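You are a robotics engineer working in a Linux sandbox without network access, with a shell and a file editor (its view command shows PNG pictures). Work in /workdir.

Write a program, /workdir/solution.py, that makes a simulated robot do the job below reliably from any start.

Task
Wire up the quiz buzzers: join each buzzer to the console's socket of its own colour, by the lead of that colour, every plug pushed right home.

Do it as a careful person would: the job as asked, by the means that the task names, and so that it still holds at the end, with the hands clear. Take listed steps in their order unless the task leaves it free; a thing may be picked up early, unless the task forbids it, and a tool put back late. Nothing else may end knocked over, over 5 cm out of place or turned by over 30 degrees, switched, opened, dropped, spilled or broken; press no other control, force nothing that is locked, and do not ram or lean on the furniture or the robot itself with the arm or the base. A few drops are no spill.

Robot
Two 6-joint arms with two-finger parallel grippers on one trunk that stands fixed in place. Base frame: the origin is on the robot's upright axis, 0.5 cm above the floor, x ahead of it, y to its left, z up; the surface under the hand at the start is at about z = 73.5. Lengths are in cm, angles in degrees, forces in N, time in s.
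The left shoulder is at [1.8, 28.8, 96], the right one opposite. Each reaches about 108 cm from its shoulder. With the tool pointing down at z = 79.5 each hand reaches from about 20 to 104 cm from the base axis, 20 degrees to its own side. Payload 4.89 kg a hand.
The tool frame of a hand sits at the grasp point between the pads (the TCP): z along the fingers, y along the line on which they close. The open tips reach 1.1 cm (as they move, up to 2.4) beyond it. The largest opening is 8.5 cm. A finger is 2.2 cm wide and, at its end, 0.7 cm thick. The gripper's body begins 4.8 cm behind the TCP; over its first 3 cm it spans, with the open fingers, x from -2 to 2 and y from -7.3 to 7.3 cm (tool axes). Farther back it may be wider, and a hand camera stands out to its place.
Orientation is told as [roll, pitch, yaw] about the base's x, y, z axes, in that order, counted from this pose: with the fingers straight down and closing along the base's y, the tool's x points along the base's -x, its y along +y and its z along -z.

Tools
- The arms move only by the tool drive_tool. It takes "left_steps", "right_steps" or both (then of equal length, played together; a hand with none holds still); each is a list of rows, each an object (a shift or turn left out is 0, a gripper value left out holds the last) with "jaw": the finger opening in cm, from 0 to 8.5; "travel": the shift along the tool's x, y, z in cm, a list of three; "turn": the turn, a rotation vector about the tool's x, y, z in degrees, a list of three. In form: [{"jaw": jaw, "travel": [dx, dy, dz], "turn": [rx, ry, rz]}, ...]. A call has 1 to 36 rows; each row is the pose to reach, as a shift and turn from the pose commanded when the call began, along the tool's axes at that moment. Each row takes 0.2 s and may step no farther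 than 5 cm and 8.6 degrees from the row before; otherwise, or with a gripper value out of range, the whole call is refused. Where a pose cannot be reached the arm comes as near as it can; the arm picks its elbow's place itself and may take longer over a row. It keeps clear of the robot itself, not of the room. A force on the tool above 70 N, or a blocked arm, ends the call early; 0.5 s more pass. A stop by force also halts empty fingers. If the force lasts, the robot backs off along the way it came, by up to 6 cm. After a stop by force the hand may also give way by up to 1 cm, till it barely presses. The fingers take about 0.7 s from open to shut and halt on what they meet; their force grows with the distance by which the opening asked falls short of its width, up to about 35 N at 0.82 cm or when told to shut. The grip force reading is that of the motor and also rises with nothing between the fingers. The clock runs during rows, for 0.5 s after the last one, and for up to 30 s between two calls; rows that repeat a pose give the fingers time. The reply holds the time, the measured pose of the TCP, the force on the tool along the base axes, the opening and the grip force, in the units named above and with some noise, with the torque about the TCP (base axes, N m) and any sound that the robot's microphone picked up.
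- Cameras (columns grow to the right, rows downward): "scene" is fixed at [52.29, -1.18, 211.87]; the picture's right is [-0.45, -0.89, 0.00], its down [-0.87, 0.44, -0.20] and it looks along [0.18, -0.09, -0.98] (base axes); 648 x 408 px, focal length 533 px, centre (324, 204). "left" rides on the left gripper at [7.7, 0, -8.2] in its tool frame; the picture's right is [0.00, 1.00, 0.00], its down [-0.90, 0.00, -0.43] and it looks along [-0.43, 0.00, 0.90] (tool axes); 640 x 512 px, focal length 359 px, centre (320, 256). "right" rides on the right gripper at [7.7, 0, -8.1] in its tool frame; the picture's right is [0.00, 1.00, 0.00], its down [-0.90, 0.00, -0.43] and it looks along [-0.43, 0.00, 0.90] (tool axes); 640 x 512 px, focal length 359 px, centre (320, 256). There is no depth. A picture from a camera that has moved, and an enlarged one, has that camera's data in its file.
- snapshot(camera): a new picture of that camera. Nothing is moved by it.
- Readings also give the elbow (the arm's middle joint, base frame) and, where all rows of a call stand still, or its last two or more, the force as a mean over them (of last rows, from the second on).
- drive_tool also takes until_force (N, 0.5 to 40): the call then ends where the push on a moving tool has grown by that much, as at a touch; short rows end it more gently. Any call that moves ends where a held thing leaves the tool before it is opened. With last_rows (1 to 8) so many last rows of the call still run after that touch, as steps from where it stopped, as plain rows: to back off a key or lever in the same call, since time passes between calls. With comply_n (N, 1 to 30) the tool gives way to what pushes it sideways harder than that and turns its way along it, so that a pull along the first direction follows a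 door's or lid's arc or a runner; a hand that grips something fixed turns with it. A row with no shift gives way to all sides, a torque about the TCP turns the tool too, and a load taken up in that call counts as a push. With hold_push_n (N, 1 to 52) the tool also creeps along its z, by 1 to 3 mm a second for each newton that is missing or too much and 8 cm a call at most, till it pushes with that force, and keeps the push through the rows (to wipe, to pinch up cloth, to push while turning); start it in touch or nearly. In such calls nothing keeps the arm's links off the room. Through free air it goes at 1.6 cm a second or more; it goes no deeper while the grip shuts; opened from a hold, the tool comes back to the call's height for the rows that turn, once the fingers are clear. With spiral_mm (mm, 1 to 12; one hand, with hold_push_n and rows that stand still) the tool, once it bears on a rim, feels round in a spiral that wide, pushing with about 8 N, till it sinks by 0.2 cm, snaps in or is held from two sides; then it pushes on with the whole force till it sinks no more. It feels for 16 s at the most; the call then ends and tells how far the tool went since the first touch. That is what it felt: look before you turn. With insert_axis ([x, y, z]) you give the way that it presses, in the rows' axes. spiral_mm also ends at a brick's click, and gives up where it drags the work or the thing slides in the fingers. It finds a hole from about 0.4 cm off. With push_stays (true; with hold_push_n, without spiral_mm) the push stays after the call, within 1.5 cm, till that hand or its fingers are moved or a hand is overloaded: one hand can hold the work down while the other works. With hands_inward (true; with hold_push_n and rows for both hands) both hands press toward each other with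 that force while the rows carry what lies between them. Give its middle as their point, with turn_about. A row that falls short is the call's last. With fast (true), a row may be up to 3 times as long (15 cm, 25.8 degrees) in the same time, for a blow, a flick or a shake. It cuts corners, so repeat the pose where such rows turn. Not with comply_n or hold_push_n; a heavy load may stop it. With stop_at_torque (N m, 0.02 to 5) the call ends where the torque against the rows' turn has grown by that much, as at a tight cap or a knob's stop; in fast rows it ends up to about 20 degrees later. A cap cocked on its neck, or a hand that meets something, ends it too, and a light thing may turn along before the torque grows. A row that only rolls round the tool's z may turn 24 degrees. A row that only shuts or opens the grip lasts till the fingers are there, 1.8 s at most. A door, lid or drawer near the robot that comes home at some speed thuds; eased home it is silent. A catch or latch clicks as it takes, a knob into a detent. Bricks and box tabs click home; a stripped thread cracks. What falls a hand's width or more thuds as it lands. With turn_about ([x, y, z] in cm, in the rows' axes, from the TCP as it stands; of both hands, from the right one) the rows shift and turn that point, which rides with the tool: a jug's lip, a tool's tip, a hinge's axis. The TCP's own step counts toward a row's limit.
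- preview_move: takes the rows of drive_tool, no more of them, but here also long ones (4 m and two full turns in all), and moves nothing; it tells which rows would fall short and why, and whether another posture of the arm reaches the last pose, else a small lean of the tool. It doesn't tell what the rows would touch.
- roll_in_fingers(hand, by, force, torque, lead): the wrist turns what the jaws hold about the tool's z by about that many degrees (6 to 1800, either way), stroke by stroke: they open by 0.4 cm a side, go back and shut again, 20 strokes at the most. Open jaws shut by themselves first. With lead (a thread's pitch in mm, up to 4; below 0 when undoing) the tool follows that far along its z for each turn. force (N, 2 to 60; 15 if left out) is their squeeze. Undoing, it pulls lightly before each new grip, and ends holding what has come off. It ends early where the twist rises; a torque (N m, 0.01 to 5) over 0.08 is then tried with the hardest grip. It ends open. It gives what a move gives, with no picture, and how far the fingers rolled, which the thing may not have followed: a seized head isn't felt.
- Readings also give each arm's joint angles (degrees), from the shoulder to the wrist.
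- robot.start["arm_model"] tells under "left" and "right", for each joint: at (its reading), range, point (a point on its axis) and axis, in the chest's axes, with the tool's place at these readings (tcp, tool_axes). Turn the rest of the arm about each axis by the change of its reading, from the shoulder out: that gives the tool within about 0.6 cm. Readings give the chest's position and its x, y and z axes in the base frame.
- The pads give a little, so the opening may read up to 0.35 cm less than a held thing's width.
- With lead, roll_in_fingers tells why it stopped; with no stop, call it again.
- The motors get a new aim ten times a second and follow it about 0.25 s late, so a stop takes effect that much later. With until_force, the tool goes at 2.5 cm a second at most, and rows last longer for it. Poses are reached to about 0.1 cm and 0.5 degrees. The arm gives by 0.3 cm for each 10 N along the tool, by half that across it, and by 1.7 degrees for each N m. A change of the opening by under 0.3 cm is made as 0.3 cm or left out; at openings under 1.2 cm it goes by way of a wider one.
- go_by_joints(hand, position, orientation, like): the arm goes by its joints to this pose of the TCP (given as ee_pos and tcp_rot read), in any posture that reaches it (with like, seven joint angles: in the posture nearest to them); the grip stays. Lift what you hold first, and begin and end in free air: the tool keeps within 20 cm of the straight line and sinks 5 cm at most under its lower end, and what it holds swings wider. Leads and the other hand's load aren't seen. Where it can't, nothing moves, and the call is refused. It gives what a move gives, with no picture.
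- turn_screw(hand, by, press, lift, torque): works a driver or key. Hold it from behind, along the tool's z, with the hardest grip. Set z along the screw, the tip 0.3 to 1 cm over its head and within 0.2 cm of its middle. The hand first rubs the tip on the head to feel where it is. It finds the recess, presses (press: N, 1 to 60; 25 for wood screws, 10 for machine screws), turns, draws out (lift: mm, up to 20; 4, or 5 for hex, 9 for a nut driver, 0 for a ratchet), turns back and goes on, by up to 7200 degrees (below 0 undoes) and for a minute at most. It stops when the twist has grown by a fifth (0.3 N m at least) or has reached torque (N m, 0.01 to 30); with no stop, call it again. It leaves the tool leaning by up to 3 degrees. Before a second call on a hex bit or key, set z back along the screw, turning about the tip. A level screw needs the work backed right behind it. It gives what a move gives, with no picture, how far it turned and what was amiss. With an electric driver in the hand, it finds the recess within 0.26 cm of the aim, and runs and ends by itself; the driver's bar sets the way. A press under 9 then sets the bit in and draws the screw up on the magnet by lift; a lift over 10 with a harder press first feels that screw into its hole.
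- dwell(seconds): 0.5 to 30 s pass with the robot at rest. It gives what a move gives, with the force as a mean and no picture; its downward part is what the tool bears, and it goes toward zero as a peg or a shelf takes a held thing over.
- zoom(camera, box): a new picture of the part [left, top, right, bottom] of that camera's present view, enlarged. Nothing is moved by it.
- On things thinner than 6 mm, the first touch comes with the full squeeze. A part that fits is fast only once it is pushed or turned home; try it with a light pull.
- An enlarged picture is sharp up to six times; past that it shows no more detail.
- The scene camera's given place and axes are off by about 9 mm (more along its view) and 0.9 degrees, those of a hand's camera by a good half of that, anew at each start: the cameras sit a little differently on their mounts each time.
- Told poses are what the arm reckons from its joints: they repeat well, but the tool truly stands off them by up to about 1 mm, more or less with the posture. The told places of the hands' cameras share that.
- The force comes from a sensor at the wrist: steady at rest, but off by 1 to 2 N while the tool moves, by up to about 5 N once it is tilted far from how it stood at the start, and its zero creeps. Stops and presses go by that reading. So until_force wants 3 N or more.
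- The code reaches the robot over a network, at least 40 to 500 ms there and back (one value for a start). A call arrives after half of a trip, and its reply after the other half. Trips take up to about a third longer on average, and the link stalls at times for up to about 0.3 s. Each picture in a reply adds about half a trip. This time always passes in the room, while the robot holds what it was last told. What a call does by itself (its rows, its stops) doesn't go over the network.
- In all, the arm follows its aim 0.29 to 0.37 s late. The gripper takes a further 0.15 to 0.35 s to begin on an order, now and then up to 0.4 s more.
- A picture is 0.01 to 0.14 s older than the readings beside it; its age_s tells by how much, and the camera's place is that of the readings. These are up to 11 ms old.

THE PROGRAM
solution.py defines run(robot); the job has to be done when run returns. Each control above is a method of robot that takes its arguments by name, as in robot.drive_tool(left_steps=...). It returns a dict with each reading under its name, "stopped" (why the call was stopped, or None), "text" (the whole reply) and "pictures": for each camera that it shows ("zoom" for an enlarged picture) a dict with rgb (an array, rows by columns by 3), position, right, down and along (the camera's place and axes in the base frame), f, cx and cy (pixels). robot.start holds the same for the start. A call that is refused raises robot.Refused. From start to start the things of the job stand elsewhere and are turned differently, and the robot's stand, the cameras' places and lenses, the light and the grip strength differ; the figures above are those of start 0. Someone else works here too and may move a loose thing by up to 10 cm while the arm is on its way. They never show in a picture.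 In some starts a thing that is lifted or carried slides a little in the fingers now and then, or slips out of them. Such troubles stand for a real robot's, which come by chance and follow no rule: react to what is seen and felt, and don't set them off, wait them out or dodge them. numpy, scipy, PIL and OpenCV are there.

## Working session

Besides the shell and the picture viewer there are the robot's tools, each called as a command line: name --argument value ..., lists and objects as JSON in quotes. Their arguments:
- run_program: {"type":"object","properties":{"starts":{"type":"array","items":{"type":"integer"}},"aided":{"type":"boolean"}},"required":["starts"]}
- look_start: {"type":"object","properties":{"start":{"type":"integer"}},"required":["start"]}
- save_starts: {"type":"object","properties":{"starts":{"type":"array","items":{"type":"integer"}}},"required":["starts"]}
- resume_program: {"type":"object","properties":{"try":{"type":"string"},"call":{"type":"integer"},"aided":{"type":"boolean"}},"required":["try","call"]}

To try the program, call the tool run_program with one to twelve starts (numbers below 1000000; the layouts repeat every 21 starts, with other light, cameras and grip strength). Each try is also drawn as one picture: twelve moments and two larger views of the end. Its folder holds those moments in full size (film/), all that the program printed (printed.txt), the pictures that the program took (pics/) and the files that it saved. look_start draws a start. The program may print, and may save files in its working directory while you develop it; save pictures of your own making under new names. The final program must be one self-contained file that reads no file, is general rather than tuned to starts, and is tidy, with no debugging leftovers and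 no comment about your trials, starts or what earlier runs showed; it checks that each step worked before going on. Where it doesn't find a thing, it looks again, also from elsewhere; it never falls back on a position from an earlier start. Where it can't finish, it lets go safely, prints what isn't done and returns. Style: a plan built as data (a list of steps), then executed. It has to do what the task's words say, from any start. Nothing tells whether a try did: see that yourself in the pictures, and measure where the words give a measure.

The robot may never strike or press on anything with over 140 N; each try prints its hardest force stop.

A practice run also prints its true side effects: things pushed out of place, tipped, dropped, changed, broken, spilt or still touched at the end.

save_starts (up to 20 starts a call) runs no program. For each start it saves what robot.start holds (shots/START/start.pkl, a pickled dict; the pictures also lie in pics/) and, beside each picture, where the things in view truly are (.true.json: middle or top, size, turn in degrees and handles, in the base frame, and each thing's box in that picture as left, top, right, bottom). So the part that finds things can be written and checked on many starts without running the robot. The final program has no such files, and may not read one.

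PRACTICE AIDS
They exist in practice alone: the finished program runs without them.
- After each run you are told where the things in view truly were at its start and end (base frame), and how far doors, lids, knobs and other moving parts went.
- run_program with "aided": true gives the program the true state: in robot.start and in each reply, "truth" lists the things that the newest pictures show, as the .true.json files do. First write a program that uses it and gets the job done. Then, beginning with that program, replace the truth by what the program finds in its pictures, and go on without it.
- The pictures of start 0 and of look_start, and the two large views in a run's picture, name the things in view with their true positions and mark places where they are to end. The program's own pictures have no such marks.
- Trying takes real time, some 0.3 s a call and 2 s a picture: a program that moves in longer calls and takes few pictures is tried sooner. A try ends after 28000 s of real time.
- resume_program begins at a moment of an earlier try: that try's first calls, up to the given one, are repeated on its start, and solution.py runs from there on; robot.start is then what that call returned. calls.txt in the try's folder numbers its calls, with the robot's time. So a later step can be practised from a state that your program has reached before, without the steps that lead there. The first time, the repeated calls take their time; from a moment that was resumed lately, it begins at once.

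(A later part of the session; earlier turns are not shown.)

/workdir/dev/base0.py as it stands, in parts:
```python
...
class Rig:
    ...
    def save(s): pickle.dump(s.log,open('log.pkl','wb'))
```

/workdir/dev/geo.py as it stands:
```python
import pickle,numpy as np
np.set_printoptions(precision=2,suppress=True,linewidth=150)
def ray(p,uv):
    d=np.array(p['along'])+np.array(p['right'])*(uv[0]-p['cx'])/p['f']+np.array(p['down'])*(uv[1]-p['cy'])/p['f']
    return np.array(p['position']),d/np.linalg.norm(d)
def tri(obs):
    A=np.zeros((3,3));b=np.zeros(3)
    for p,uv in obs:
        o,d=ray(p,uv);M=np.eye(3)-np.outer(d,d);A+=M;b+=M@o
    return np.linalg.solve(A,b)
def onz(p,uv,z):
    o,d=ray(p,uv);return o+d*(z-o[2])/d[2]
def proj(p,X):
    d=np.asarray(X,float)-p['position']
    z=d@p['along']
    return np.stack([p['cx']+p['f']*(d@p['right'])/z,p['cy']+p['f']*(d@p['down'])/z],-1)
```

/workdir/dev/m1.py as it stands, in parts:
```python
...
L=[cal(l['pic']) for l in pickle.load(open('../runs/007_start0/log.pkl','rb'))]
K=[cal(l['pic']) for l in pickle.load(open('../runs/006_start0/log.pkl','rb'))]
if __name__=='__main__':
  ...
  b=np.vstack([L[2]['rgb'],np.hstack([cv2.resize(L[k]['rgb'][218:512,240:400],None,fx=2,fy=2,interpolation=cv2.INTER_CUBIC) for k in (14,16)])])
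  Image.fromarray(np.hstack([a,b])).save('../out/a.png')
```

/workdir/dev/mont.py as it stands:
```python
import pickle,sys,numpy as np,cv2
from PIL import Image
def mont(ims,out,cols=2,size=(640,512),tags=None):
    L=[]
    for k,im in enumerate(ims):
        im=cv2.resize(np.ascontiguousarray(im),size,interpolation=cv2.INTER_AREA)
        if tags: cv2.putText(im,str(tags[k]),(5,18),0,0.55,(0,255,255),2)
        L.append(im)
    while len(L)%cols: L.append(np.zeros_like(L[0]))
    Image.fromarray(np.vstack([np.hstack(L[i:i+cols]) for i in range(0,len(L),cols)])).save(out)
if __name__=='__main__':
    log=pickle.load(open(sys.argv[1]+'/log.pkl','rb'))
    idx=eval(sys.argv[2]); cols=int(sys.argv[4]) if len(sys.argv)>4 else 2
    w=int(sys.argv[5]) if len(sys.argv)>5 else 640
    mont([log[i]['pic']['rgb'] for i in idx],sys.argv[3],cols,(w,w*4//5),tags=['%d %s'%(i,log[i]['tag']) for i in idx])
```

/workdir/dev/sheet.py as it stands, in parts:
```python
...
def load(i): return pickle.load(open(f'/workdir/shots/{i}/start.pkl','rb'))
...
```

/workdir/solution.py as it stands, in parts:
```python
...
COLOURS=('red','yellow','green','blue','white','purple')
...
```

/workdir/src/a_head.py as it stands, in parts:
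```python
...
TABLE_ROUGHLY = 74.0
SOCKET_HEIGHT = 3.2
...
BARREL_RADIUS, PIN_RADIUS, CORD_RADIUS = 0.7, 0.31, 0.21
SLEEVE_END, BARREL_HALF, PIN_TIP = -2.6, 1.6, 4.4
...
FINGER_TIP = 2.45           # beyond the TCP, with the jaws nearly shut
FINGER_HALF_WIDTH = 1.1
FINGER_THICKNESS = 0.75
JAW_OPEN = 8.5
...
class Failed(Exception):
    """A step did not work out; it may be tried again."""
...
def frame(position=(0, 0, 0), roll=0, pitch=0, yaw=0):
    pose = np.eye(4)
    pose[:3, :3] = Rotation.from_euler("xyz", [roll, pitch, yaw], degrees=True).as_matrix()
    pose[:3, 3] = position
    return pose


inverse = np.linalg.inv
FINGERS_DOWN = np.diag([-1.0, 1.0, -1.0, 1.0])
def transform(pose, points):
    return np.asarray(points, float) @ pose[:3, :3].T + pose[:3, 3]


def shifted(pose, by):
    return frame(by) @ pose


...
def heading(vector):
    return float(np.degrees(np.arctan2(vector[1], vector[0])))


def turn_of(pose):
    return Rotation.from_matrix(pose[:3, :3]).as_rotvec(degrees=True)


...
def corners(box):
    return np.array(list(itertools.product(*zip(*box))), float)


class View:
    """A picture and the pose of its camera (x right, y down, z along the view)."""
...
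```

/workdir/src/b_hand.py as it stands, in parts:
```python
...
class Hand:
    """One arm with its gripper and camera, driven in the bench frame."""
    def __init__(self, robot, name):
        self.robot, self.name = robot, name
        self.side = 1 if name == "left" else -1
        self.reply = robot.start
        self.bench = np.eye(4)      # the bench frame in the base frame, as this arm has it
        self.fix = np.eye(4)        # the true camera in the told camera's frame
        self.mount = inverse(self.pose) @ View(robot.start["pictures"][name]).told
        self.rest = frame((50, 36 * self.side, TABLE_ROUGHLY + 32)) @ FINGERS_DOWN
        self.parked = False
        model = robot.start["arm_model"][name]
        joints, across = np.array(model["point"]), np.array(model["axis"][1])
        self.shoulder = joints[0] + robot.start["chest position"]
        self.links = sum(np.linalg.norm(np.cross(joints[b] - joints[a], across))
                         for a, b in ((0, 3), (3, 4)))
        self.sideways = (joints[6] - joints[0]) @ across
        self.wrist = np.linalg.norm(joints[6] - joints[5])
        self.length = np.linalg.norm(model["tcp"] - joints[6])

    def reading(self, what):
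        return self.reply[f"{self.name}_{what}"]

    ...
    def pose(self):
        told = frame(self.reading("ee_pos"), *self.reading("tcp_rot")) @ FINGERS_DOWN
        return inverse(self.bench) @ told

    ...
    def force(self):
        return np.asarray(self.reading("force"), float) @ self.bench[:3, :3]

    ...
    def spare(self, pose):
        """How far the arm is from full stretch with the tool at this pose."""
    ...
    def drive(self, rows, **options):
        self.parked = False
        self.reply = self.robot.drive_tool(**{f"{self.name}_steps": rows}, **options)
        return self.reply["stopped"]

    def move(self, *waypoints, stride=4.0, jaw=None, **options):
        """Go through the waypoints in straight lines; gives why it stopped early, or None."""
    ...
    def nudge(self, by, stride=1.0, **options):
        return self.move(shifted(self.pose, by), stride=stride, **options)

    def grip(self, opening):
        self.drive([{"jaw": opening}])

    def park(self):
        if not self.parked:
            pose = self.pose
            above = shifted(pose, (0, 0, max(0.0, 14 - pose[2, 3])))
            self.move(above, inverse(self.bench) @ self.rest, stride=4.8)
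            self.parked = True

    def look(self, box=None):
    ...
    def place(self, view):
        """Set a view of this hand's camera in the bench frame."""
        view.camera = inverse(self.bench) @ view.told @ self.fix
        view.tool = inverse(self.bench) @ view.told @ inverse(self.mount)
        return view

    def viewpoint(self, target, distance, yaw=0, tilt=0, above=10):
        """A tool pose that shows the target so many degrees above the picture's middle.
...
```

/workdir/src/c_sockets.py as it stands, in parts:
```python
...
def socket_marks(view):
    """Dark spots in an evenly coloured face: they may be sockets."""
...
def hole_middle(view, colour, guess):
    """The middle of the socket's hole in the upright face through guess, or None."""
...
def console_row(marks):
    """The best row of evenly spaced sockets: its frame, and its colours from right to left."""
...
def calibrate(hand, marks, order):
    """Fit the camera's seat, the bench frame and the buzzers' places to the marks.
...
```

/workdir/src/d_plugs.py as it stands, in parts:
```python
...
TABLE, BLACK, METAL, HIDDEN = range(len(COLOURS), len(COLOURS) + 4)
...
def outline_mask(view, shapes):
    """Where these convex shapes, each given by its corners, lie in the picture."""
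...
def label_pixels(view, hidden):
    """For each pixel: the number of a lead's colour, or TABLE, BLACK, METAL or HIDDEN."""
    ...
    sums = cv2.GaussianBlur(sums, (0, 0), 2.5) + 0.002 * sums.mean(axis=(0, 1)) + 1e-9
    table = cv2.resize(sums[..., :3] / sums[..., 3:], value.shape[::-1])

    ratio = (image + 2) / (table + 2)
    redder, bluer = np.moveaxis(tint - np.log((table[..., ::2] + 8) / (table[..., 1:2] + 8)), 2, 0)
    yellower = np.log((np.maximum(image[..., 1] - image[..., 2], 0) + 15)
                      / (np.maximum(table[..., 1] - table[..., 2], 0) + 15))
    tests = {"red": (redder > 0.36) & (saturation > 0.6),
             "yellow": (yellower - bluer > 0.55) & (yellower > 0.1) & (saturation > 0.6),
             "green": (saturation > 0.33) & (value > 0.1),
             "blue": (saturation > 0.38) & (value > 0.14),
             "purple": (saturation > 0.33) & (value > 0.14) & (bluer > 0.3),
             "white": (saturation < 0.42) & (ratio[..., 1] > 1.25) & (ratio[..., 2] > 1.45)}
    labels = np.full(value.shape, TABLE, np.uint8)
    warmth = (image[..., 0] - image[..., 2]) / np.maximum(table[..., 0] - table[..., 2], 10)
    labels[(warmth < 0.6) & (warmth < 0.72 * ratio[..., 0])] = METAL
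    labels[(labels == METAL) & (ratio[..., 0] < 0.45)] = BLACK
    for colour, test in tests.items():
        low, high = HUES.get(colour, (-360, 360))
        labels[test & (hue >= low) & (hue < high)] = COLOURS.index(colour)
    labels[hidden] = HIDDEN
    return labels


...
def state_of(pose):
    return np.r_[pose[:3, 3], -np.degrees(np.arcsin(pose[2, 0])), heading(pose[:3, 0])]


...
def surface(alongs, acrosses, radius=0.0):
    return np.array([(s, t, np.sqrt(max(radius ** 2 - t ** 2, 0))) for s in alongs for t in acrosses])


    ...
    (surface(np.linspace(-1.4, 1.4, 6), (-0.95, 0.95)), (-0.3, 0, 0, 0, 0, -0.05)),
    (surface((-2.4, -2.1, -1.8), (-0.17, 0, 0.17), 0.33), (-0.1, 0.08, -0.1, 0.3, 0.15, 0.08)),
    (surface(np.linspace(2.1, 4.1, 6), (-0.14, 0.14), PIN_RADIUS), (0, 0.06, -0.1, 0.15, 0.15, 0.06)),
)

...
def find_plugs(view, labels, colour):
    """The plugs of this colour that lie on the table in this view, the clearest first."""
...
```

View /workdir/out/a.png

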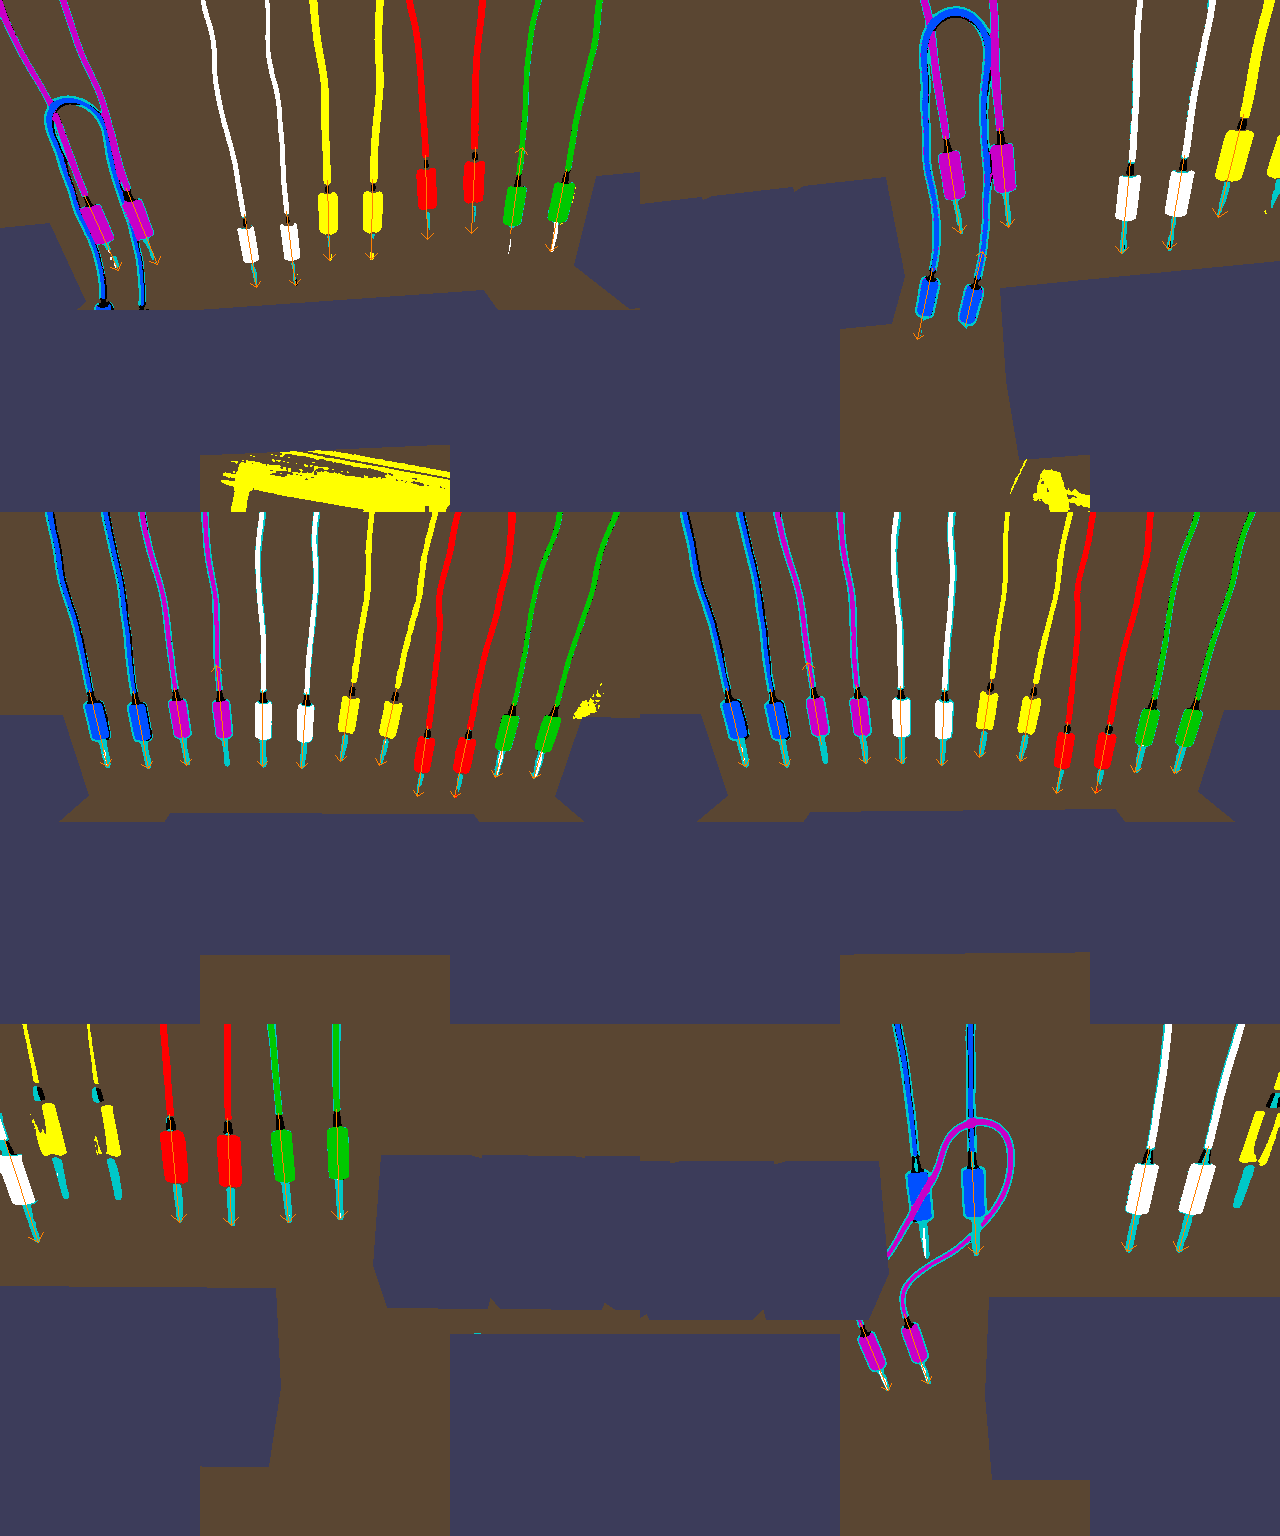

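```bash
cd /workdir/dev; cat > f1.py <<'E'
from geo import *
import cv2
from PIL import Image
K=pickle.load(open('../runs/006_start20/log.pkl','rb'));K0=pickle.load(open('../runs/006_start0/log.pkl','rb'))
rows=[]
for im in (K[9]['pic']['rgb'][:300,200:540],K[10]['pic']['rgb'][:300,0:340],K[23]['pic']['rgb'][:300,300:640],K0[23]['pic']['rgb'][80:380,240:580]):
    f=cv2.GaussianBlur(im.astype(np.float32),(0,0),1.0);R,G,B=f.transpose(2,0,1)+8
    a=np.log(R/G);b=np.log(B/G);y=np.log(np.maximum(G-B,0)+15)
    m=lambda x:x-np.median(x)
    rows.append(np.hstack([im]+[np.repeat(np.clip(x,0,255).astype(np.uint8)[...,None],3,2) for x in (128-m(a)*600,128-m(b)*150,128+m(y)*200)]))
Image.fromarray(np.vstack(rows)).save('../out/a.png')
print(K[10]['pic']['rgb'][130,85:135:3]);print(K0[23]['pic']['rgb'][328,272:292:2]);print(K0[23]['pic']['rgb'][268:284:2,291])
E
python3 f1.py
```

```text
[[146  99  20]
 [152 105  23]
 [156 108  24]
 [155 106  24]
 [167 123  13]
 [238 204  52]
 [237 205  53]
 [237 202  53]
 [237 193  42]
 [238 179  17]
 [230 162   4]
 [210 143  10]
 [152  91  12]
 [ 50  23   0]
 [117  79  17]
 [141  96  19]
 [146  99  21]]
[[130  76  65]
 [123  74  61]
 [119  72  56]
 [100  67  48]
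 [110  88  69]
 [116  95  78]
 [ 90  63  47]
 [101  63  49]
 [108  64  53]
 [112  68  57]]
[[34 43 79]
 [31 38 62]
 [27 23 25]
 [31 27 22]
 [33 29 24]
 [32 26 24]
 [32 26 24]
 [24 23 36]]
```

View /workdir/out/a.png

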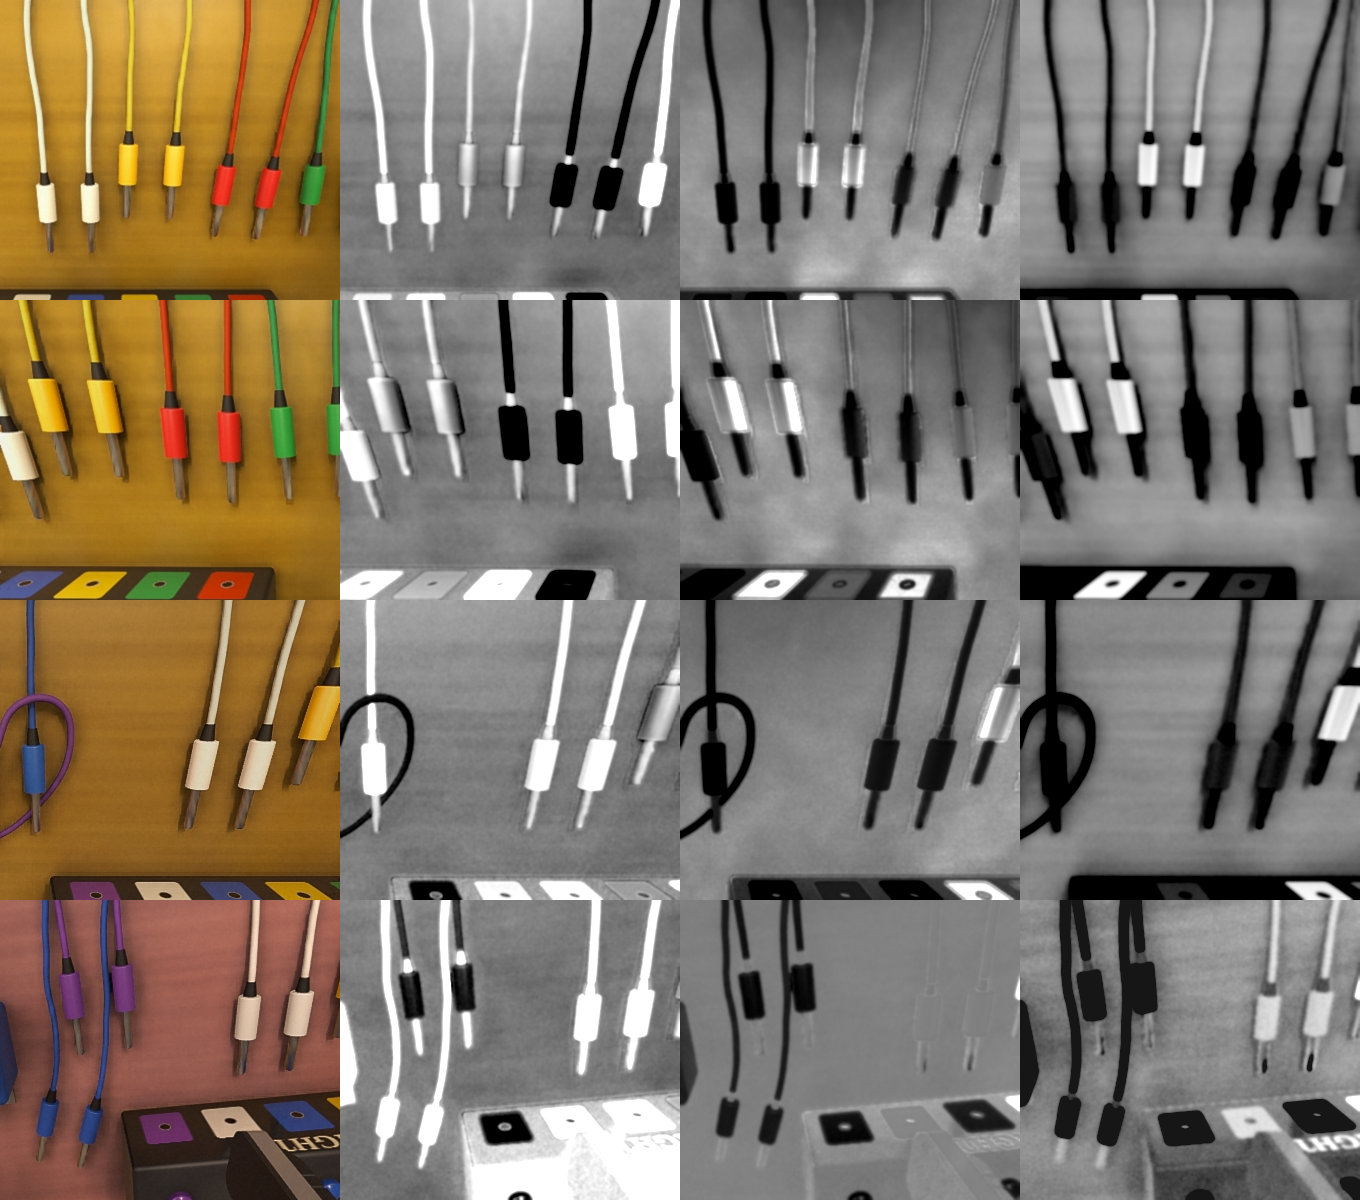

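```bash
cd /workdir; cat > dev/ed.py <<'E'
def sub(f,a,b):
    p='/workdir/'+f;s=open(p).read();assert s.count(a)==1,(f,s.count(a),a);open(p,'w').write(s.replace(a,b))
def span(f,a,z,b):
    p='/workdir/'+f;s=open(p).read();assert s.count(a)==1,(f,s.count(a),a);i=s.index(a);j=s.index(z,i) if z else len(s);open(p,'w').write(s[:i]+b+s[j:])
E
cd dev; python3 - <<'E'
from ed import *
sub('src/b_hand.py','''        joints, across = np.array(model["point"]), np.array(model["axis"][1])
''','''        joints, axes = np.array(model["point"]), np.array(model["axis"])
''')
sub('src/b_hand.py','joints[a], across))','joints[a], axes[1]))')
span('src/b_hand.py','        self.sideways = (','\n    def reading','''        self.sideways = (joints[6] - joints[0]) @ axes[1]
        self.wrist = abs((joints[6] - joints[5]) @ axes[5])
        self.length = abs((model["tcp"] - joints[5]) @ axes[6])
''')
sub('src/d_plugs.py','''"yellow": (yellower - bluer > 0.55) & (yellower > 0.1) & (saturation > 0.6),''','''"yellow": (yellower - np.clip(bluer, -0.3, 0) - np.clip(redder, -0.1, 0) > 0.42)
             & (saturation > 0.6),''')
span('src/d_plugs.py','    warmth = (','    labels[(labels == METAL)','''    labels[(redder < -0.13) | (bluer > 0.35)] = METAL
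''')
sub('src/d_plugs.py','''(0, 0.06, -0.1, 0.15, 0.15, 0.06)),
''','''(-0.2, 0.05, -0.1, 0.1, 0.1, 0.04)),
    (surface(np.linspace(-3.8, -2.9, 4), (0,), CORD_RADIUS), (0.1, 0.03, -0.05, -0.05, -0.05, 0.03)),
''')
sub('src/d_plugs.py','(-0.1, 0.08, -0.1, 0.3, 0.15, 0.08)','(-0.1, 0.08, -0.1, 0.25, 0.1, 0.08)')
E
python3 t2.py | cut -c1-250
cd ../src
cat > e_room.py <<'E'
# ---------------------------------------------------------------- keeping clear

def gripper_boxes(opening):
    """The gripper and its camera as boxes in the tool frame."""
    half = opening / 2
    tip = 1.1 + np.sqrt(5.75 ** 2 - (half - 0.57) ** 2) - 4.4
    boxes = [((-3.8, -3.8, -16), (3.8, 3.8, -6.3)), ((3, -2.3, -12), (10.5, 2.3, -7.2))]
    # Half the depth, the inner and the outer side, and from and to how far behind the tip.
    parts = ((FINGER_HALF_WIDTH, half, half + FINGER_THICKNESS, 0, 3.8),
             (FINGER_HALF_WIDTH, half, half + 1.45, 1.5, 3.8),
             (1.4, half + 0.1, half + 2.3, 3.5, 5.5),
             (2.0, half + 0.1, half + 3.1, 4.3, 6.0),
             (2.0, half + 0.1, max(5.2, half + 3.1), 5.8, 7.5),
             (2.0, 0.0, max(6.4, half + 3.1), 7.5, 11.0))
    for (depth, inner, outer, low, high), side in itertools.product(parts, (-1, 1)):
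        near, far = sorted((side * inner, side * outer))
        boxes.append(((-depth, near, tip - high), (depth, far, tip - low)))
    return boxes


def gripper_points(opening):
    """Points all over the undersides of the gripper's boxes."""
    points = []
    for low, high in gripper_boxes(opening):
        xs, ys = (np.linspace(low[i], high[i], int((high[i] - low[i]) / 0.7) + 2) for i in (0, 1))
        points += itertools.product(xs, ys, high[2:])
    return np.array(points)


def fixed_boxes(sockets):
    """The console, and each buzzer with its dome and its bracket."""
    boxes = [((0, -15, 0), (10, 15, 8.2))]
    for (kind, _), (x, y, _) in sockets.items():
        if kind == "buzzer":
            boxes += [((x, y - 3, 0), (x + 6, y + 3, 5)),
                      ((x + 0.5, y - 2.5, 5), (x + 5.5, y + 2.5, 6.4)),
                      ((x + 1.3, y - 1.7, 6), (x + 4.7, y + 1.7, 7.6)),
                      ((x + 6, y - 2.6, 0), (x + 8.2, y + 2.6, 0.5))]
    return boxes


def seated_box(socket):
    return socket + (SLEEVE_END - BARREL_HALF, -0.75, -0.75), socket + (0, 0.75, 0.75)


def clearance(points, boxes):
    """The least distance from the points to the boxes; below zero inside one."""
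    low, high = np.array(boxes, float).transpose(1, 0, 2)
    outside = np.maximum(low - points[:, None], points[:, None] - high)
    return (np.linalg.norm(np.maximum(outside, 0), axis=2) + np.minimum(outside.max(axis=2), 0)).min()


def grip_pose(thing, along, tilt, roll=0.0, below=0.6):
    """The tool pose that takes a round thing lying along x, the tips so far below its axis."""
    lean = np.radians(tilt)
    depth = FINGER_TIP + (FINGER_HALF_WIDTH * abs(np.sin(lean)) - below) / np.cos(lean)
    return (thing @ frame((along, 0, 0), roll=roll) @ frame(pitch=-tilt) @ FINGERS_DOWN
            @ frame((0, 0, -depth)))


E
cat > f_survey.py <<'E'
# ---------------------------------------------------------------- the bench

class Bench:
    """The two hands and what is known of the things before them."""

    def __init__(self, robot):
        self.robot = robot
        self.hands = [Hand(robot, "left"), Hand(robot, "right")]
        self.ready = []         # hands whose camera is calibrated
        self.sockets = {}       # (kind, colour) -> middle of the hole
        self.filled = set()     # sockets that hold their plug

    def use(self, hand):
        for other in self.hands:
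            if other is not hand:
                other.park()
        return hand

    def obstacles(self):
        return fixed_boxes(self.sockets) + [seated_box(self.sockets[name]) for name in self.filled]

    def labels(self, view):
        fingers = [transform(view.tool, corners(box)) for box in gripper_boxes(view.opening)[2:]]
        hidden = outline_mask(view, fingers + [corners(box) for box in self.obstacles()])
        return label_pixels(view, cv2.dilate(hidden.astype(np.uint8), np.ones((5, 5))) > 0)

    def view_from(self, hand, *viewpoint, **angles):
        self.use(hand).move(hand.viewpoint(*viewpoint, **angles), jaw=JAW_OPEN)
        return hand.look()

    def find_console(self):
        """Set the bench frame roughly; gives the console's colours from right to left."""
        for hand in self.hands:
            hand.bench = frame((0, 0, TABLE_ROUGHLY))
        views = [hand.place(View(self.robot.start["pictures"][hand.name])) for hand in self.hands]
        bearings = itertools.cycle((-10, 20, -40, 45, 5, -25))
        for attempt in range(10):
            row, order = console_row([mark for view in views for mark in socket_marks(view)])
            if row is None:
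                bench = frame(yaw=next(bearings)) @ frame((85, 0, TABLE_ROUGHLY))
            else:
                bench = self.hands[0].bench @ row
            for hand in self.hands:
                hand.bench = bench
            if len(order) == len(COLOURS) and attempt > 0:
                return order
            hand = max(self.hands, key=lambda hand: hand.spare(FINGERS_DOWN))
            views = [self.view_from(hand, (0, 0, SOCKET_HEIGHT), (29, 25, 33)[attempt % 3] if order else 42,
                                    yaw=(0, 15, 0, -15)[attempt % 4], tilt=20, above=6)]
        raise Failed("the console was not found")

    def survey(self):
        """Find all twelve sockets, and calibrate both hands' cameras on them."""
        order = self.find_console()
        for hand in sorted(self.hands, key=lambda hand: hand.parked):
            side, marks = hand.side, []
            # Where to look (x, y), from how far, and the view's yaw, tilt and aim.
            rounds = ((((0, 0), 25, -35, 12, 0), ((0, 0), 24, 20, 33, 24), ((-5, 18), 34, 0, 25, 16),
                       ((-8, 30), 27, 25, 22, 5), ((-8, 30), 26, -25, 20, 10)),
                      (((-8, 32), 25, 0, 28, 12), ((-8, 26), 30, -10, 30, 5), ((0, 4), 24, -15, 22, 8)),
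                      (((-8, 42), 30, 0, 25, 10), ((-14, 32), 28, 12, 30, 5), ((-2, 32), 30, -12, 25, 15)))
            for looks in rounds:
                for (x, y), distance, yaw, tilt, above in looks:
                    marks += socket_marks(self.view_from(hand, (x, side * y, SOCKET_HEIGHT), distance,
                                                         yaw=side * yaw, tilt=tilt, above=above))
                found = calibrate(hand, marks, order)
                buzzers = [name for name in found if name[0] == "buzzer" and side * found[name][1] > 0]
                if len(buzzers) >= 3 and len(found) >= 8:
                    break
            if len(found) >= 5:
                self.ready.append(hand)
                self.sockets.update({name: found[name] for name in found
                                     if name[0] == "console" or name in buzzers})
        if not self.ready:
            raise Failed("the sockets could not be measured")


E
cat > ../dev/wrap.py <<'E'


# ---- development wrapper
import pickle as _pk, time as _tm
np.set_printoptions(precision=2,suppress=True,linewidth=200)
class _Logged:
    def __init__(s,robot):
        s._r=robot;s.start=robot.start;s.Refused=robot.Refused;s.n=0;s.t0=_tm.time();s.t=0;s.truth=None
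    def __getattr__(s,k):
        f=getattr(s._r,k)
        def call(**kw):
            r=f(**kw);s.n+=1;s.t=r.get('time_s',s.t)
            if r.get('pictures'): s.truth=r.get('truth')
            return r
        return call
def _extra(r): return [l for l in r['text'].split('\n') if not l.startswith(('left_','right_','left joints','right joints','chest','time','stopped in'))]
def note(*a): print('[%d %.0f/%.0f]'%(_R.n,_R.t,_tm.time()-_R.t0),*a)
_look,_drive=Hand.look,Hand.drive
def _l(s,box=None):
    import sys
    v=_look(s,box);fr=sys._getframe(1);tag=fr.f_code.co_name+'<'+fr.f_back.f_code.co_name
    d={k:x for k,x in v.__dict__.items() if k not in('smooth','rgb')}
    d.update(png=cv2.imencode('.png',v.rgb)[1],hand=s.name,bench=s.bench,n=_R.n,tag=tag,truth=_R.truth,sockets=dict(_B[0].sockets),filled=set(_B[0].filled))
    with open('views.pkl','ab') as f: _pk.dump(d,f)
    note('   look',tag);return v
def _d(s,rows,**o):
    r=_drive(s,rows,**o);p=s.pose
    note('   ',s.name[0],len(rows),{k[:5]:v for k,v in o.items() if k!='insert_axis'} or '',p[:3,3],Rotation.from_matrix((p@FINGERS_DOWN)[:3,:3]).as_euler('xyz',degrees=True).round(1),'F',s.force.round(1),'w',s.opening,(r or '')[:170].replace('the force on the tool changed by as much as was asked; the commanded pose now lies on the row\'s line, as far along as the tool got','FORCE'),*_extra(s.reply))
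    return r
Hand.look,Hand.drive=_l,_d
_B=[];_init=Bench.__init__
def _i(s,r): _B.append(s);_init(s,r)
Bench.__init__=_i
_run=run
def run(robot):
    global _R
    _R=_Logged(robot);_run(_R);note('end')
E
cat > ../dev/e4.py <<'E'
def run(robot):
    b=Bench(robot);b.survey()
    for h in b.hands: note(h.name,h.fix[:3,3],turn_of(h.fix),h.bench[:3,3],heading(h.bench[:3,0]))
    note(b.sockets)
    L,R=b.hands
    # side views of the right gripper
    L.park();R.move(frame((-22,-6,14))@FINGERS_DOWN,jaw=2.2)
    for yaw in (0,90):
        R.move(frame((-22,-6,14),yaw=-yaw)@FINGERS_DOWN)
        L.move(L.viewpoint((-22,-6,17),36,yaw=-90,tilt=55,above=10));v=L.look([200,80,440,272]);_pk.dump((R.pose,R.opening),open('g%d.pkl'%yaw,'wb'))
    for h,name,sel,mode in ((L,('buzzer','green'),max,0),(L,('buzzer','red'),max,1),(R,('console','red'),max,2),(L,('buzzer','yellow'),max,3),(R,('console','yellow'),max,1),(R,('console','green'),max,1)):
        c=name[1];y={'green':17,'red':12,'yellow':6}[c]
        v=b.view_from(h,(-11,y,0),25,above=22)
        P=find_plugs(v,b.labels(v),c);note(name,[(state_of(p.pose),round(p.score,2)) for p in P])
        p=sel(P,key=lambda p:p.pose[1,3]).pose
        g=grip_pose(p,-0.3,18);held=inverse(g)@p
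        h.move(g@frame((0,0,-9)),g@frame((0,0,-4.5)),jaw=2.2);h.look()
        h.move(g,stride=0.5,until_force=4);h.grip(0);h.look([220,260,420,420])
        S=b.sockets[name];goal=frame(S-(PIN_TIP+1.2,0,0))@inverse(held)
        up=shifted(g,(0,0,6));way=[up]+([frame((-17.5,20,6.7))@inverse(held)] if name[0]=='buzzer' else [])+[shifted(goal,(0,0,3.5)),goal]
        h.move(*way,stride=1.5,until_force=10)
        v=h.look([220,260,420,420]);hole=hole_middle(v,c,S);tip=transform(v.tool@held,(PIN_TIP,0,0));note('hole',hole,'tip',tip)
        if hole is None: hole=S
        h.nudge(hole-tip-(0.3,0,0));note('tip',transform(h.pose@held,(PIN_TIP,0,0))-hole)
        ax=held[:3,0].tolist()
        if mode==0:
            for k in range(14):
                h.drive([{'travel':(held[:3,0]*.35).tolist()}]);note('tip',transform(h.pose@held,(PIN_TIP,0,0))-hole,h.reading('wrist_torque'))
                if h.force[0]<-45: break
        elif mode==1:
            h.nudge((3.4,0,0),stride=0.25,until_force=6);note('tip',transform(h.pose@held,(PIN_TIP,0,0))-hole)
            h.drive([{}]*10,hold_push_n=40,insert_axis=ax,spiral_mm=3)
        elif mode==2:
            h.drive([{}]*10,hold_push_n=30,insert_axis=ax,spiral_mm=3)
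        else:
            h.nudge((0,0.1,0.25))
            h.drive([{}]*10,hold_push_n=40,insert_axis=ax,spiral_mm=4)
        note('tip',transform(h.pose@held,(PIN_TIP,0,0))-hole,h.reading('wrist_torque'));h.look([220,260,420,420])
        h.grip(2.4);h.move(h.pose@frame((0,0,-7)));h.look();b.filled.add(name)
    b.view_from(L,(-11,20,0),34,above=10)
E
cd ..; cat src/[a-f]*.py dev/e4.py dev/wrap.py > solution.py
cat > dev/views.py <<'E'
import pickle,glob,sys
exec(''.join(open(f).read() for f in sorted(glob.glob('/workdir/src/*.py'))))
from mont import mont
np.set_printoptions(precision=2,suppress=True,linewidth=180)
PAL=np.array([(255,0,0),(255,255,0),(0,200,0),(0,80,255),(255,255,255),(200,0,200),(90,70,50),(0,0,0),(0,200,200),(60,60,90)],np.uint8)
def views(run,want=None):
    out={}
    with open(f'/workdir/runs/{run}/views.pkl','rb') as f:
        while True:
            try: d=pickle.load(f)
            except EOFError: break
            if want and not want(d): continue
            v=View.__new__(View);v.__dict__.update(d);v.rgb=cv2.imdecode(d['png'],1);v.smooth=cv2.GaussianBlur(v.rgb.astype(np.float32),(0,0),0.7);out[d['n']]=v
    return out
def bench_of(v):
    b=Bench.__new__(Bench);b.sockets=v.sockets;b.filled=v.filled;return b
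if __name__=='__main__':
    ns=eval(sys.argv[2]);V=views(sys.argv[1],(lambda d:ns in d['tag']) if isinstance(ns,str) else (lambda d:d['n'] in ns))
    cols=int(sys.argv[3]) if len(sys.argv)>3 else 2;w=int(sys.argv[4]) if len(sys.argv)>4 else 640
    mont([v.rgb for v in V.values()],'/workdir/out/a.png',cols,(w,w*4//5),['%d %s'%(n,v.tag) for n,v in V.items()])
E
```

```text
0 left ['purple', 'white', 'blue', 'yellow', 'green', 'red'] 8 [-0.08 -0.62  0.34] [ 88.74 -15.5   73.48] [array([-10.  ,  32.39]), array([-9.99, 25.59])] 0.4874744415283203 81.69731531059745 -13.403621 -0.006938221066945971
    r1.00(-0.13 -0.10 0) r1.00(-0.11 -0.12 1) y0.98(-0.02 -0.20 -0) y0.93(-0.06 -0.12 -0) y0.57(36.72 8.30 75) g1.00(-0.12 -0.11 0) g0.99(-0.05 -0.06 1) w1.00(-0.08 -0.13 -1) w1.00(-0.18 -0.15 -1) p1.00 p1.00 0.05 0.29
    r1.00(-0.16 -0.16 -1) r1.00(-0.16 -0.13 -1) y1.00(-0.06 -0.21 -1) y0.98(-0.09 -0.14 -1) g1.00(-0.08 -0.11 -0) g1.00(-0.15 -0.13 0) w0.96(-0.18 -0.25 -1) 0.04 0.20
0 right ['purple', 'white', 'blue', 'yellow', 'green', 'red'] 9 [-0.13  0.56  0.8 ] [ 88.85 -15.37  73.52] [array([-10.02, -25.61]), array([-10.02, -32.4 ]), array([-10.02, -39.2 ])] 0.46405720710754395 81.69204313763468 13.405937999999997 11.4118626
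    r1.00(-0.09 -0.03 -0) r1.00(-0.09 0.03 0) y0.98(0.02 -0.04 -0) y0.95(-0.03 0.01 -0) y0.57(42.15 8.89 -117) g1.00(-0.05 0.03 0) g0.98(-0.12 0.01 0) w1.00(-0.11 0.01 -0) w1.00(-0.04 0.02 0) p1.00 p1.00 0.03 0.29
    y1.00(0.06 -0.03 1) b1.00(-0.02 -0.05 -0) b1.00(-0.01 -0.04 -0) w1.00(-0.05 -0.01 0) w1.00(0.01 0.02 1) p1.00 p1.00 0.04 0.22
7 left ['purple', 'white', 'blue', 'yellow', 'green', 'red'] 9 [-0.59 -0.21  0.09] [ 87.21 -15.89  73.32] [array([-9.99, 39.2 ]), array([-9.98, 32.4 ]), array([-9.98, 25.59])] 0.512446403503418 81.70034813563589 -13.414881999999999 -0.002606300663615
    r1.00(-0.08 -0.15 -0) r1.00(-0.10 -0.12 -0) y1.00(-0.07 -0.13 0) y1.00(-0.09 -0.07 0) g1.00(-0.08 -0.05 2) g0.99(-0.08 -0.05 1) b1.00(-0.12 -0.21 0) b1.00(-0.17 -0.23 -1) w1.00(-0.04 -0.10 -0) w1.00(-0.05 -0.17 -0) p1.00 p1.00 0.03 0.25
    r1.00(-0.08 -0.15 -0) r1.00(-0.11 -0.16 -1) y1.00(-0.07 -0.17 -0) y1.00(-0.09 -0.10 0) g1.00(-0.08 -0.11 0) g1.00(-0.09 -0.10 0) w1.00(-0.07 -0.12 -1) 0.04 0.17
7 right ['purple', 'white', 'blue', 'yellow', 'green', 'red'] 9 [ 0.23 -0.23  0.15] [ 87.22 -15.66  73.4 ] [array([-10.  , -25.59]), array([-10.  , -32.38]), array([-10.  , -39.17])] 0.5073745250701904 81.69441296783423 13.409698999999998 11.40335947
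    r1.00(-0.12 0.04 -1) r0.98(-0.08 0.04 -0) y1.00(-0.08 0.05 1) y1.00(-0.11 0.10 0) g1.00(-0.11 0.08 0) g1.00(-0.14 0.09 0) b1.00(-0.16 -0.02 -1) b1.00(-0.15 0.00 0) w1.00(-0.08 0.02 0) w1.00(-0.08 0.10 1) p1.00 p1.00 0.04 0.26
    y0.96(-0.13 0.15 1) b1.00(-0.10 0.02 0) b1.00(-0.09 0.03 -0) w1.00(-0.04 0.08 0) w1.00(-0.05 0.15 0) p1.00 p1.00 0.04 0.17
20 left ['purple', 'white', 'blue', 'yellow', 'green', 'red'] 9 [-0.1   0.85  0.49] [88.48 -2.   74.22] [array([-10.02,  39.2 ]), array([-10.01,  32.4 ]), array([-10.01,  25.61])] 0.4483156204223633 81.70484391470339 -13.396982 0.006196289633734864
    r1.00(0.02 -0.02 0) r1.00(-0.04 -0.01 0) y1.00(-0.05 0.01 1) y1.00(-0.06 0.02 0) g1.00(-0.06 -0.04 0) g0.99(-0.01 0.06 1) b0.95(-0.02 -0.04 -0) b0.88(-0.03 -0.01 0) w1.00(-0.07 -0.05 -1) w1.00(-0.05 -0.07 -1) 0.03 0.19
    r1.00(0.01 -0.02 -0) r1.00(-0.04 -0.01 0) y0.98(-0.07 0.01 -0) y0.95(-0.07 -0.00 -0) g1.00(-0.06 -0.06 -0) g1.00(-0.02 0.02 -1) w0.92(-0.06 -0.06 -2) 0.03 0.15
20 right ['purple', 'white', 'blue', 'yellow', 'green', 'red'] 9 [ 0.28 -0.42  0.76] [88.46 -1.89 74.24] [array([-10.  , -25.63]), array([-10.01, -32.42]), array([-10.  , -39.22])] 0.43363356590270996 81.70736158041029 13.408479999999999 11.439240585
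    r1.00(0.00 0.04 0) r1.00(-0.09 0.06 0) y1.00(-0.04 0.09 1) y0.98(-0.05 0.08 0) g1.00(-0.07 0.03 -0) g1.00(-0.04 0.08 -1) b0.95(0.02 0.03 -0) w1.00(-0.03 0.01 -1) w1.00(-0.05 0.05 -0) 0.04 0.20
    y0.90(-0.06 0.06 2) b0.97(0.03 0.07 1) w0.98(-0.06 0.07 0) w0.95(-0.03 0.10 -1) p1.00 p0.94 0.03 0.15
```

run_program --starts '[0]' --aided true

```text
start 0: the program crashed; ended at 234 s after 113 calls; force stops 0; side effects: none; picture: runs/008_start0/film.png
truly, at the start (base frame, cm): red lead middle [69.7, -0.8, 73.8]; red jack plug middle [82.1, -0.7, 74.2], turned -98.0 degrees; red jack plug middle [81.6, -4.3, 74.2], turned -98.0 degrees; yellow lead middle [69.8, -7.4, 73.8]; yellow jack plug middle [82.1, -8.9, 74.2], turned -105.0 degrees; yellow jack plug middle [81.1, -12.3, 74.2], turned -105.0 degrees; green lead middle [73.3, 6.3, 73.8]; green jack plug middle [85.7, 5.5, 74.2], turned -102.0 degrees; green jack plug middle [85.0, 2.0, 74.2], turned -102.0 degrees; blue lead middle [74.7, -30.0, 73.9]; blue jack plug middle [86.8, -33.1, 74.2], turned -120.0 degrees; blue jack plug middle [85.0, -36.2, 74.2], turned -120.0 degrees; white lead middle [70.3, -15.0, 73.8]; white jack plug middle [82.7, -16.1, 74.2], turned -103.0 degrees; white jack plug middle [81.8, -19.6, 74.2], turned -103.0 degrees; purple lead middle [64.7, -27.1, 73.8]
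truly, at the end (base frame, cm): red lead middle [80.6, 11.5, 75.4]; red jack plug middle [86.8, 25.1, 76.7], turned -102.0 degrees; red jack plug middle [90.9, -3.5, 76.7], turned -102.0 degrees; yellow lead middle [71.0, 14.4, 74.5]; yellow jack plug middle [85.4, 18.5, 76.7], turned -102.0 degrees; yellow jack plug middle [74.6, -1.2, 74.2], turned -153.0 degrees; green lead middle [74.2, 9.2, 73.8]; green jack plug middle [86.4, 5.2, 74.2], turned -116.0 degrees; green jack plug middle [80.6, -2.1, 74.2], turned -146.0 degrees; blue lead middle [74.7, -30.0, 73.9]; blue jack plug middle [86.8, -33.1, 74.2], turned -120.0 degrees; white lead middle [70.3, -15.0, 73.8]; white jack plug middle [82.7, -16.1, 74.2], turned -103.0 degrees; white jack plug middle [81.8, -19.6, 74.2], turned -103.0 degrees; purple lead middle [64.7, -27.1, 73.8]; purple jack plug middle [77.1, -27.4, 74.2], turned -100.0 degrees
3  [-33.71 -28.29  32.52] [ 0.1 -0.1 12. ] F [ 0.2 -0.3 -0.5] w 2.4 
[95 186/257]     l 14  [-9.95  7.87 17.15] [0.3 0.2 0. ] F [-0.4 -0.5  0.6] w 8.53 
[96 186/258]    look view_from<run
[96 186/258] ('buzzer', 'yellow') [(array([-9.08,  1.38,  0.7 ,  0.  , -4.09]), np.float64(1.0)), (array([-8.87,  5.  ,  0.7 ,  0.  , -3.18]), np.float64(0.91))]
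[97 188/260]     l 5  [-11.2    5.18   7.11] [ -0.3 -18.1  -3.1] F [ 0.7 -0.8 -0.4] w 2.19 
[98 188/260]    look run<run
[99 191/263]     l 10 {'until': 4} [-9.86  5.01  2.72] [ -0.3 -18.1  -3.1] F [ 0.2 -1.4 -0.3] w 2.19 
[100 193/265]     l 1  [-9.87  4.99  2.73] [  0.2 -18.2  -3.2] F [ 0.4 -1.3 -0.2] w 1.43 
[101 193/265]    look run<run
[102 210/307]     l 29 {'until': 10} [-16.46  32.46   5.23] [ -0.3 -17.5   0. ] F [ 0.2 -1.1 -0.4] w 1.43 
[103 210/309]    look run<run
[103 210/309] hole None tip [-11.13  32.44   3.15]
[104 211/311]     l 1  [-15.65  32.45   5.27] [ -0.3 -17.5  -0.1] F [ 0.4 -0.3 -0.1] w 1.43 
[104 211/311] tip [-0.3   0.03 -0.04]
[105 212/313]     l 1  [-15.62  32.51   5.52] [ -0.3 -17.5  -0.1] F [-0.6 -1.7 -0.1] w 1.43 
[106 222/337]     l 10 {'hold_': 40, 'spira': 4} [-11.64  32.48   5.23] [-0.7 -7.7 -0.1] F [-6.3 -1.3  1.2] w 1.43 stopped in row 10 (left hand): it sank and bears again, or is held from two sides; the commanded pose is now the measured one the left tool went since the first touch: [2.56, -0.57, -0.17] heard: snap
[106 222/337] tip [ 3.27  0.03 -0.96] [0.04, 0.07, -0.02]
[107 222/338]    look run<run
[108 224/341]     l 1  [-11.63  32.49   5.24] [-0.7 -7.7 -0.1] F [ 0.1 -0.4 -0.2] w 2.4 
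[109 226/342]     l 2  [-12.55  32.59  12.1 ] [-0.7 -7.7 -0.1] F [-0.2 -0.6 -0.2] w 2.4 
[110 226/343]    look run<run
[111 229/346]     l 10  [-48.69  42.18  32.54] [-0.1 -0.4 12.1] F [-0.2 -0.2  0.1] w 2.4 
[112 233/349]     r 12  [-5.74  6.11 17.28] [-0.3  0.5  0.2] F [-0.1 -0.6 -0.3] w 8.53 
[113 233/350]    look view_from<run
[113 233/350] ('console', 'yellow') []
Traceback (most recent call last):
  File "solution.py", line 772, in run
    _R=_Logged(robot);_run(_R);note('end')
                      ~~~~^^^^
  File "solution.py", line 710, in run
    p=sel(P,key=lambda p:p.pose[1,3]).pose
      ~~~^^^^^^^^^^^^^^^^^^^^^^^^^^^^
ValueError: max() iterable argument is empty
```

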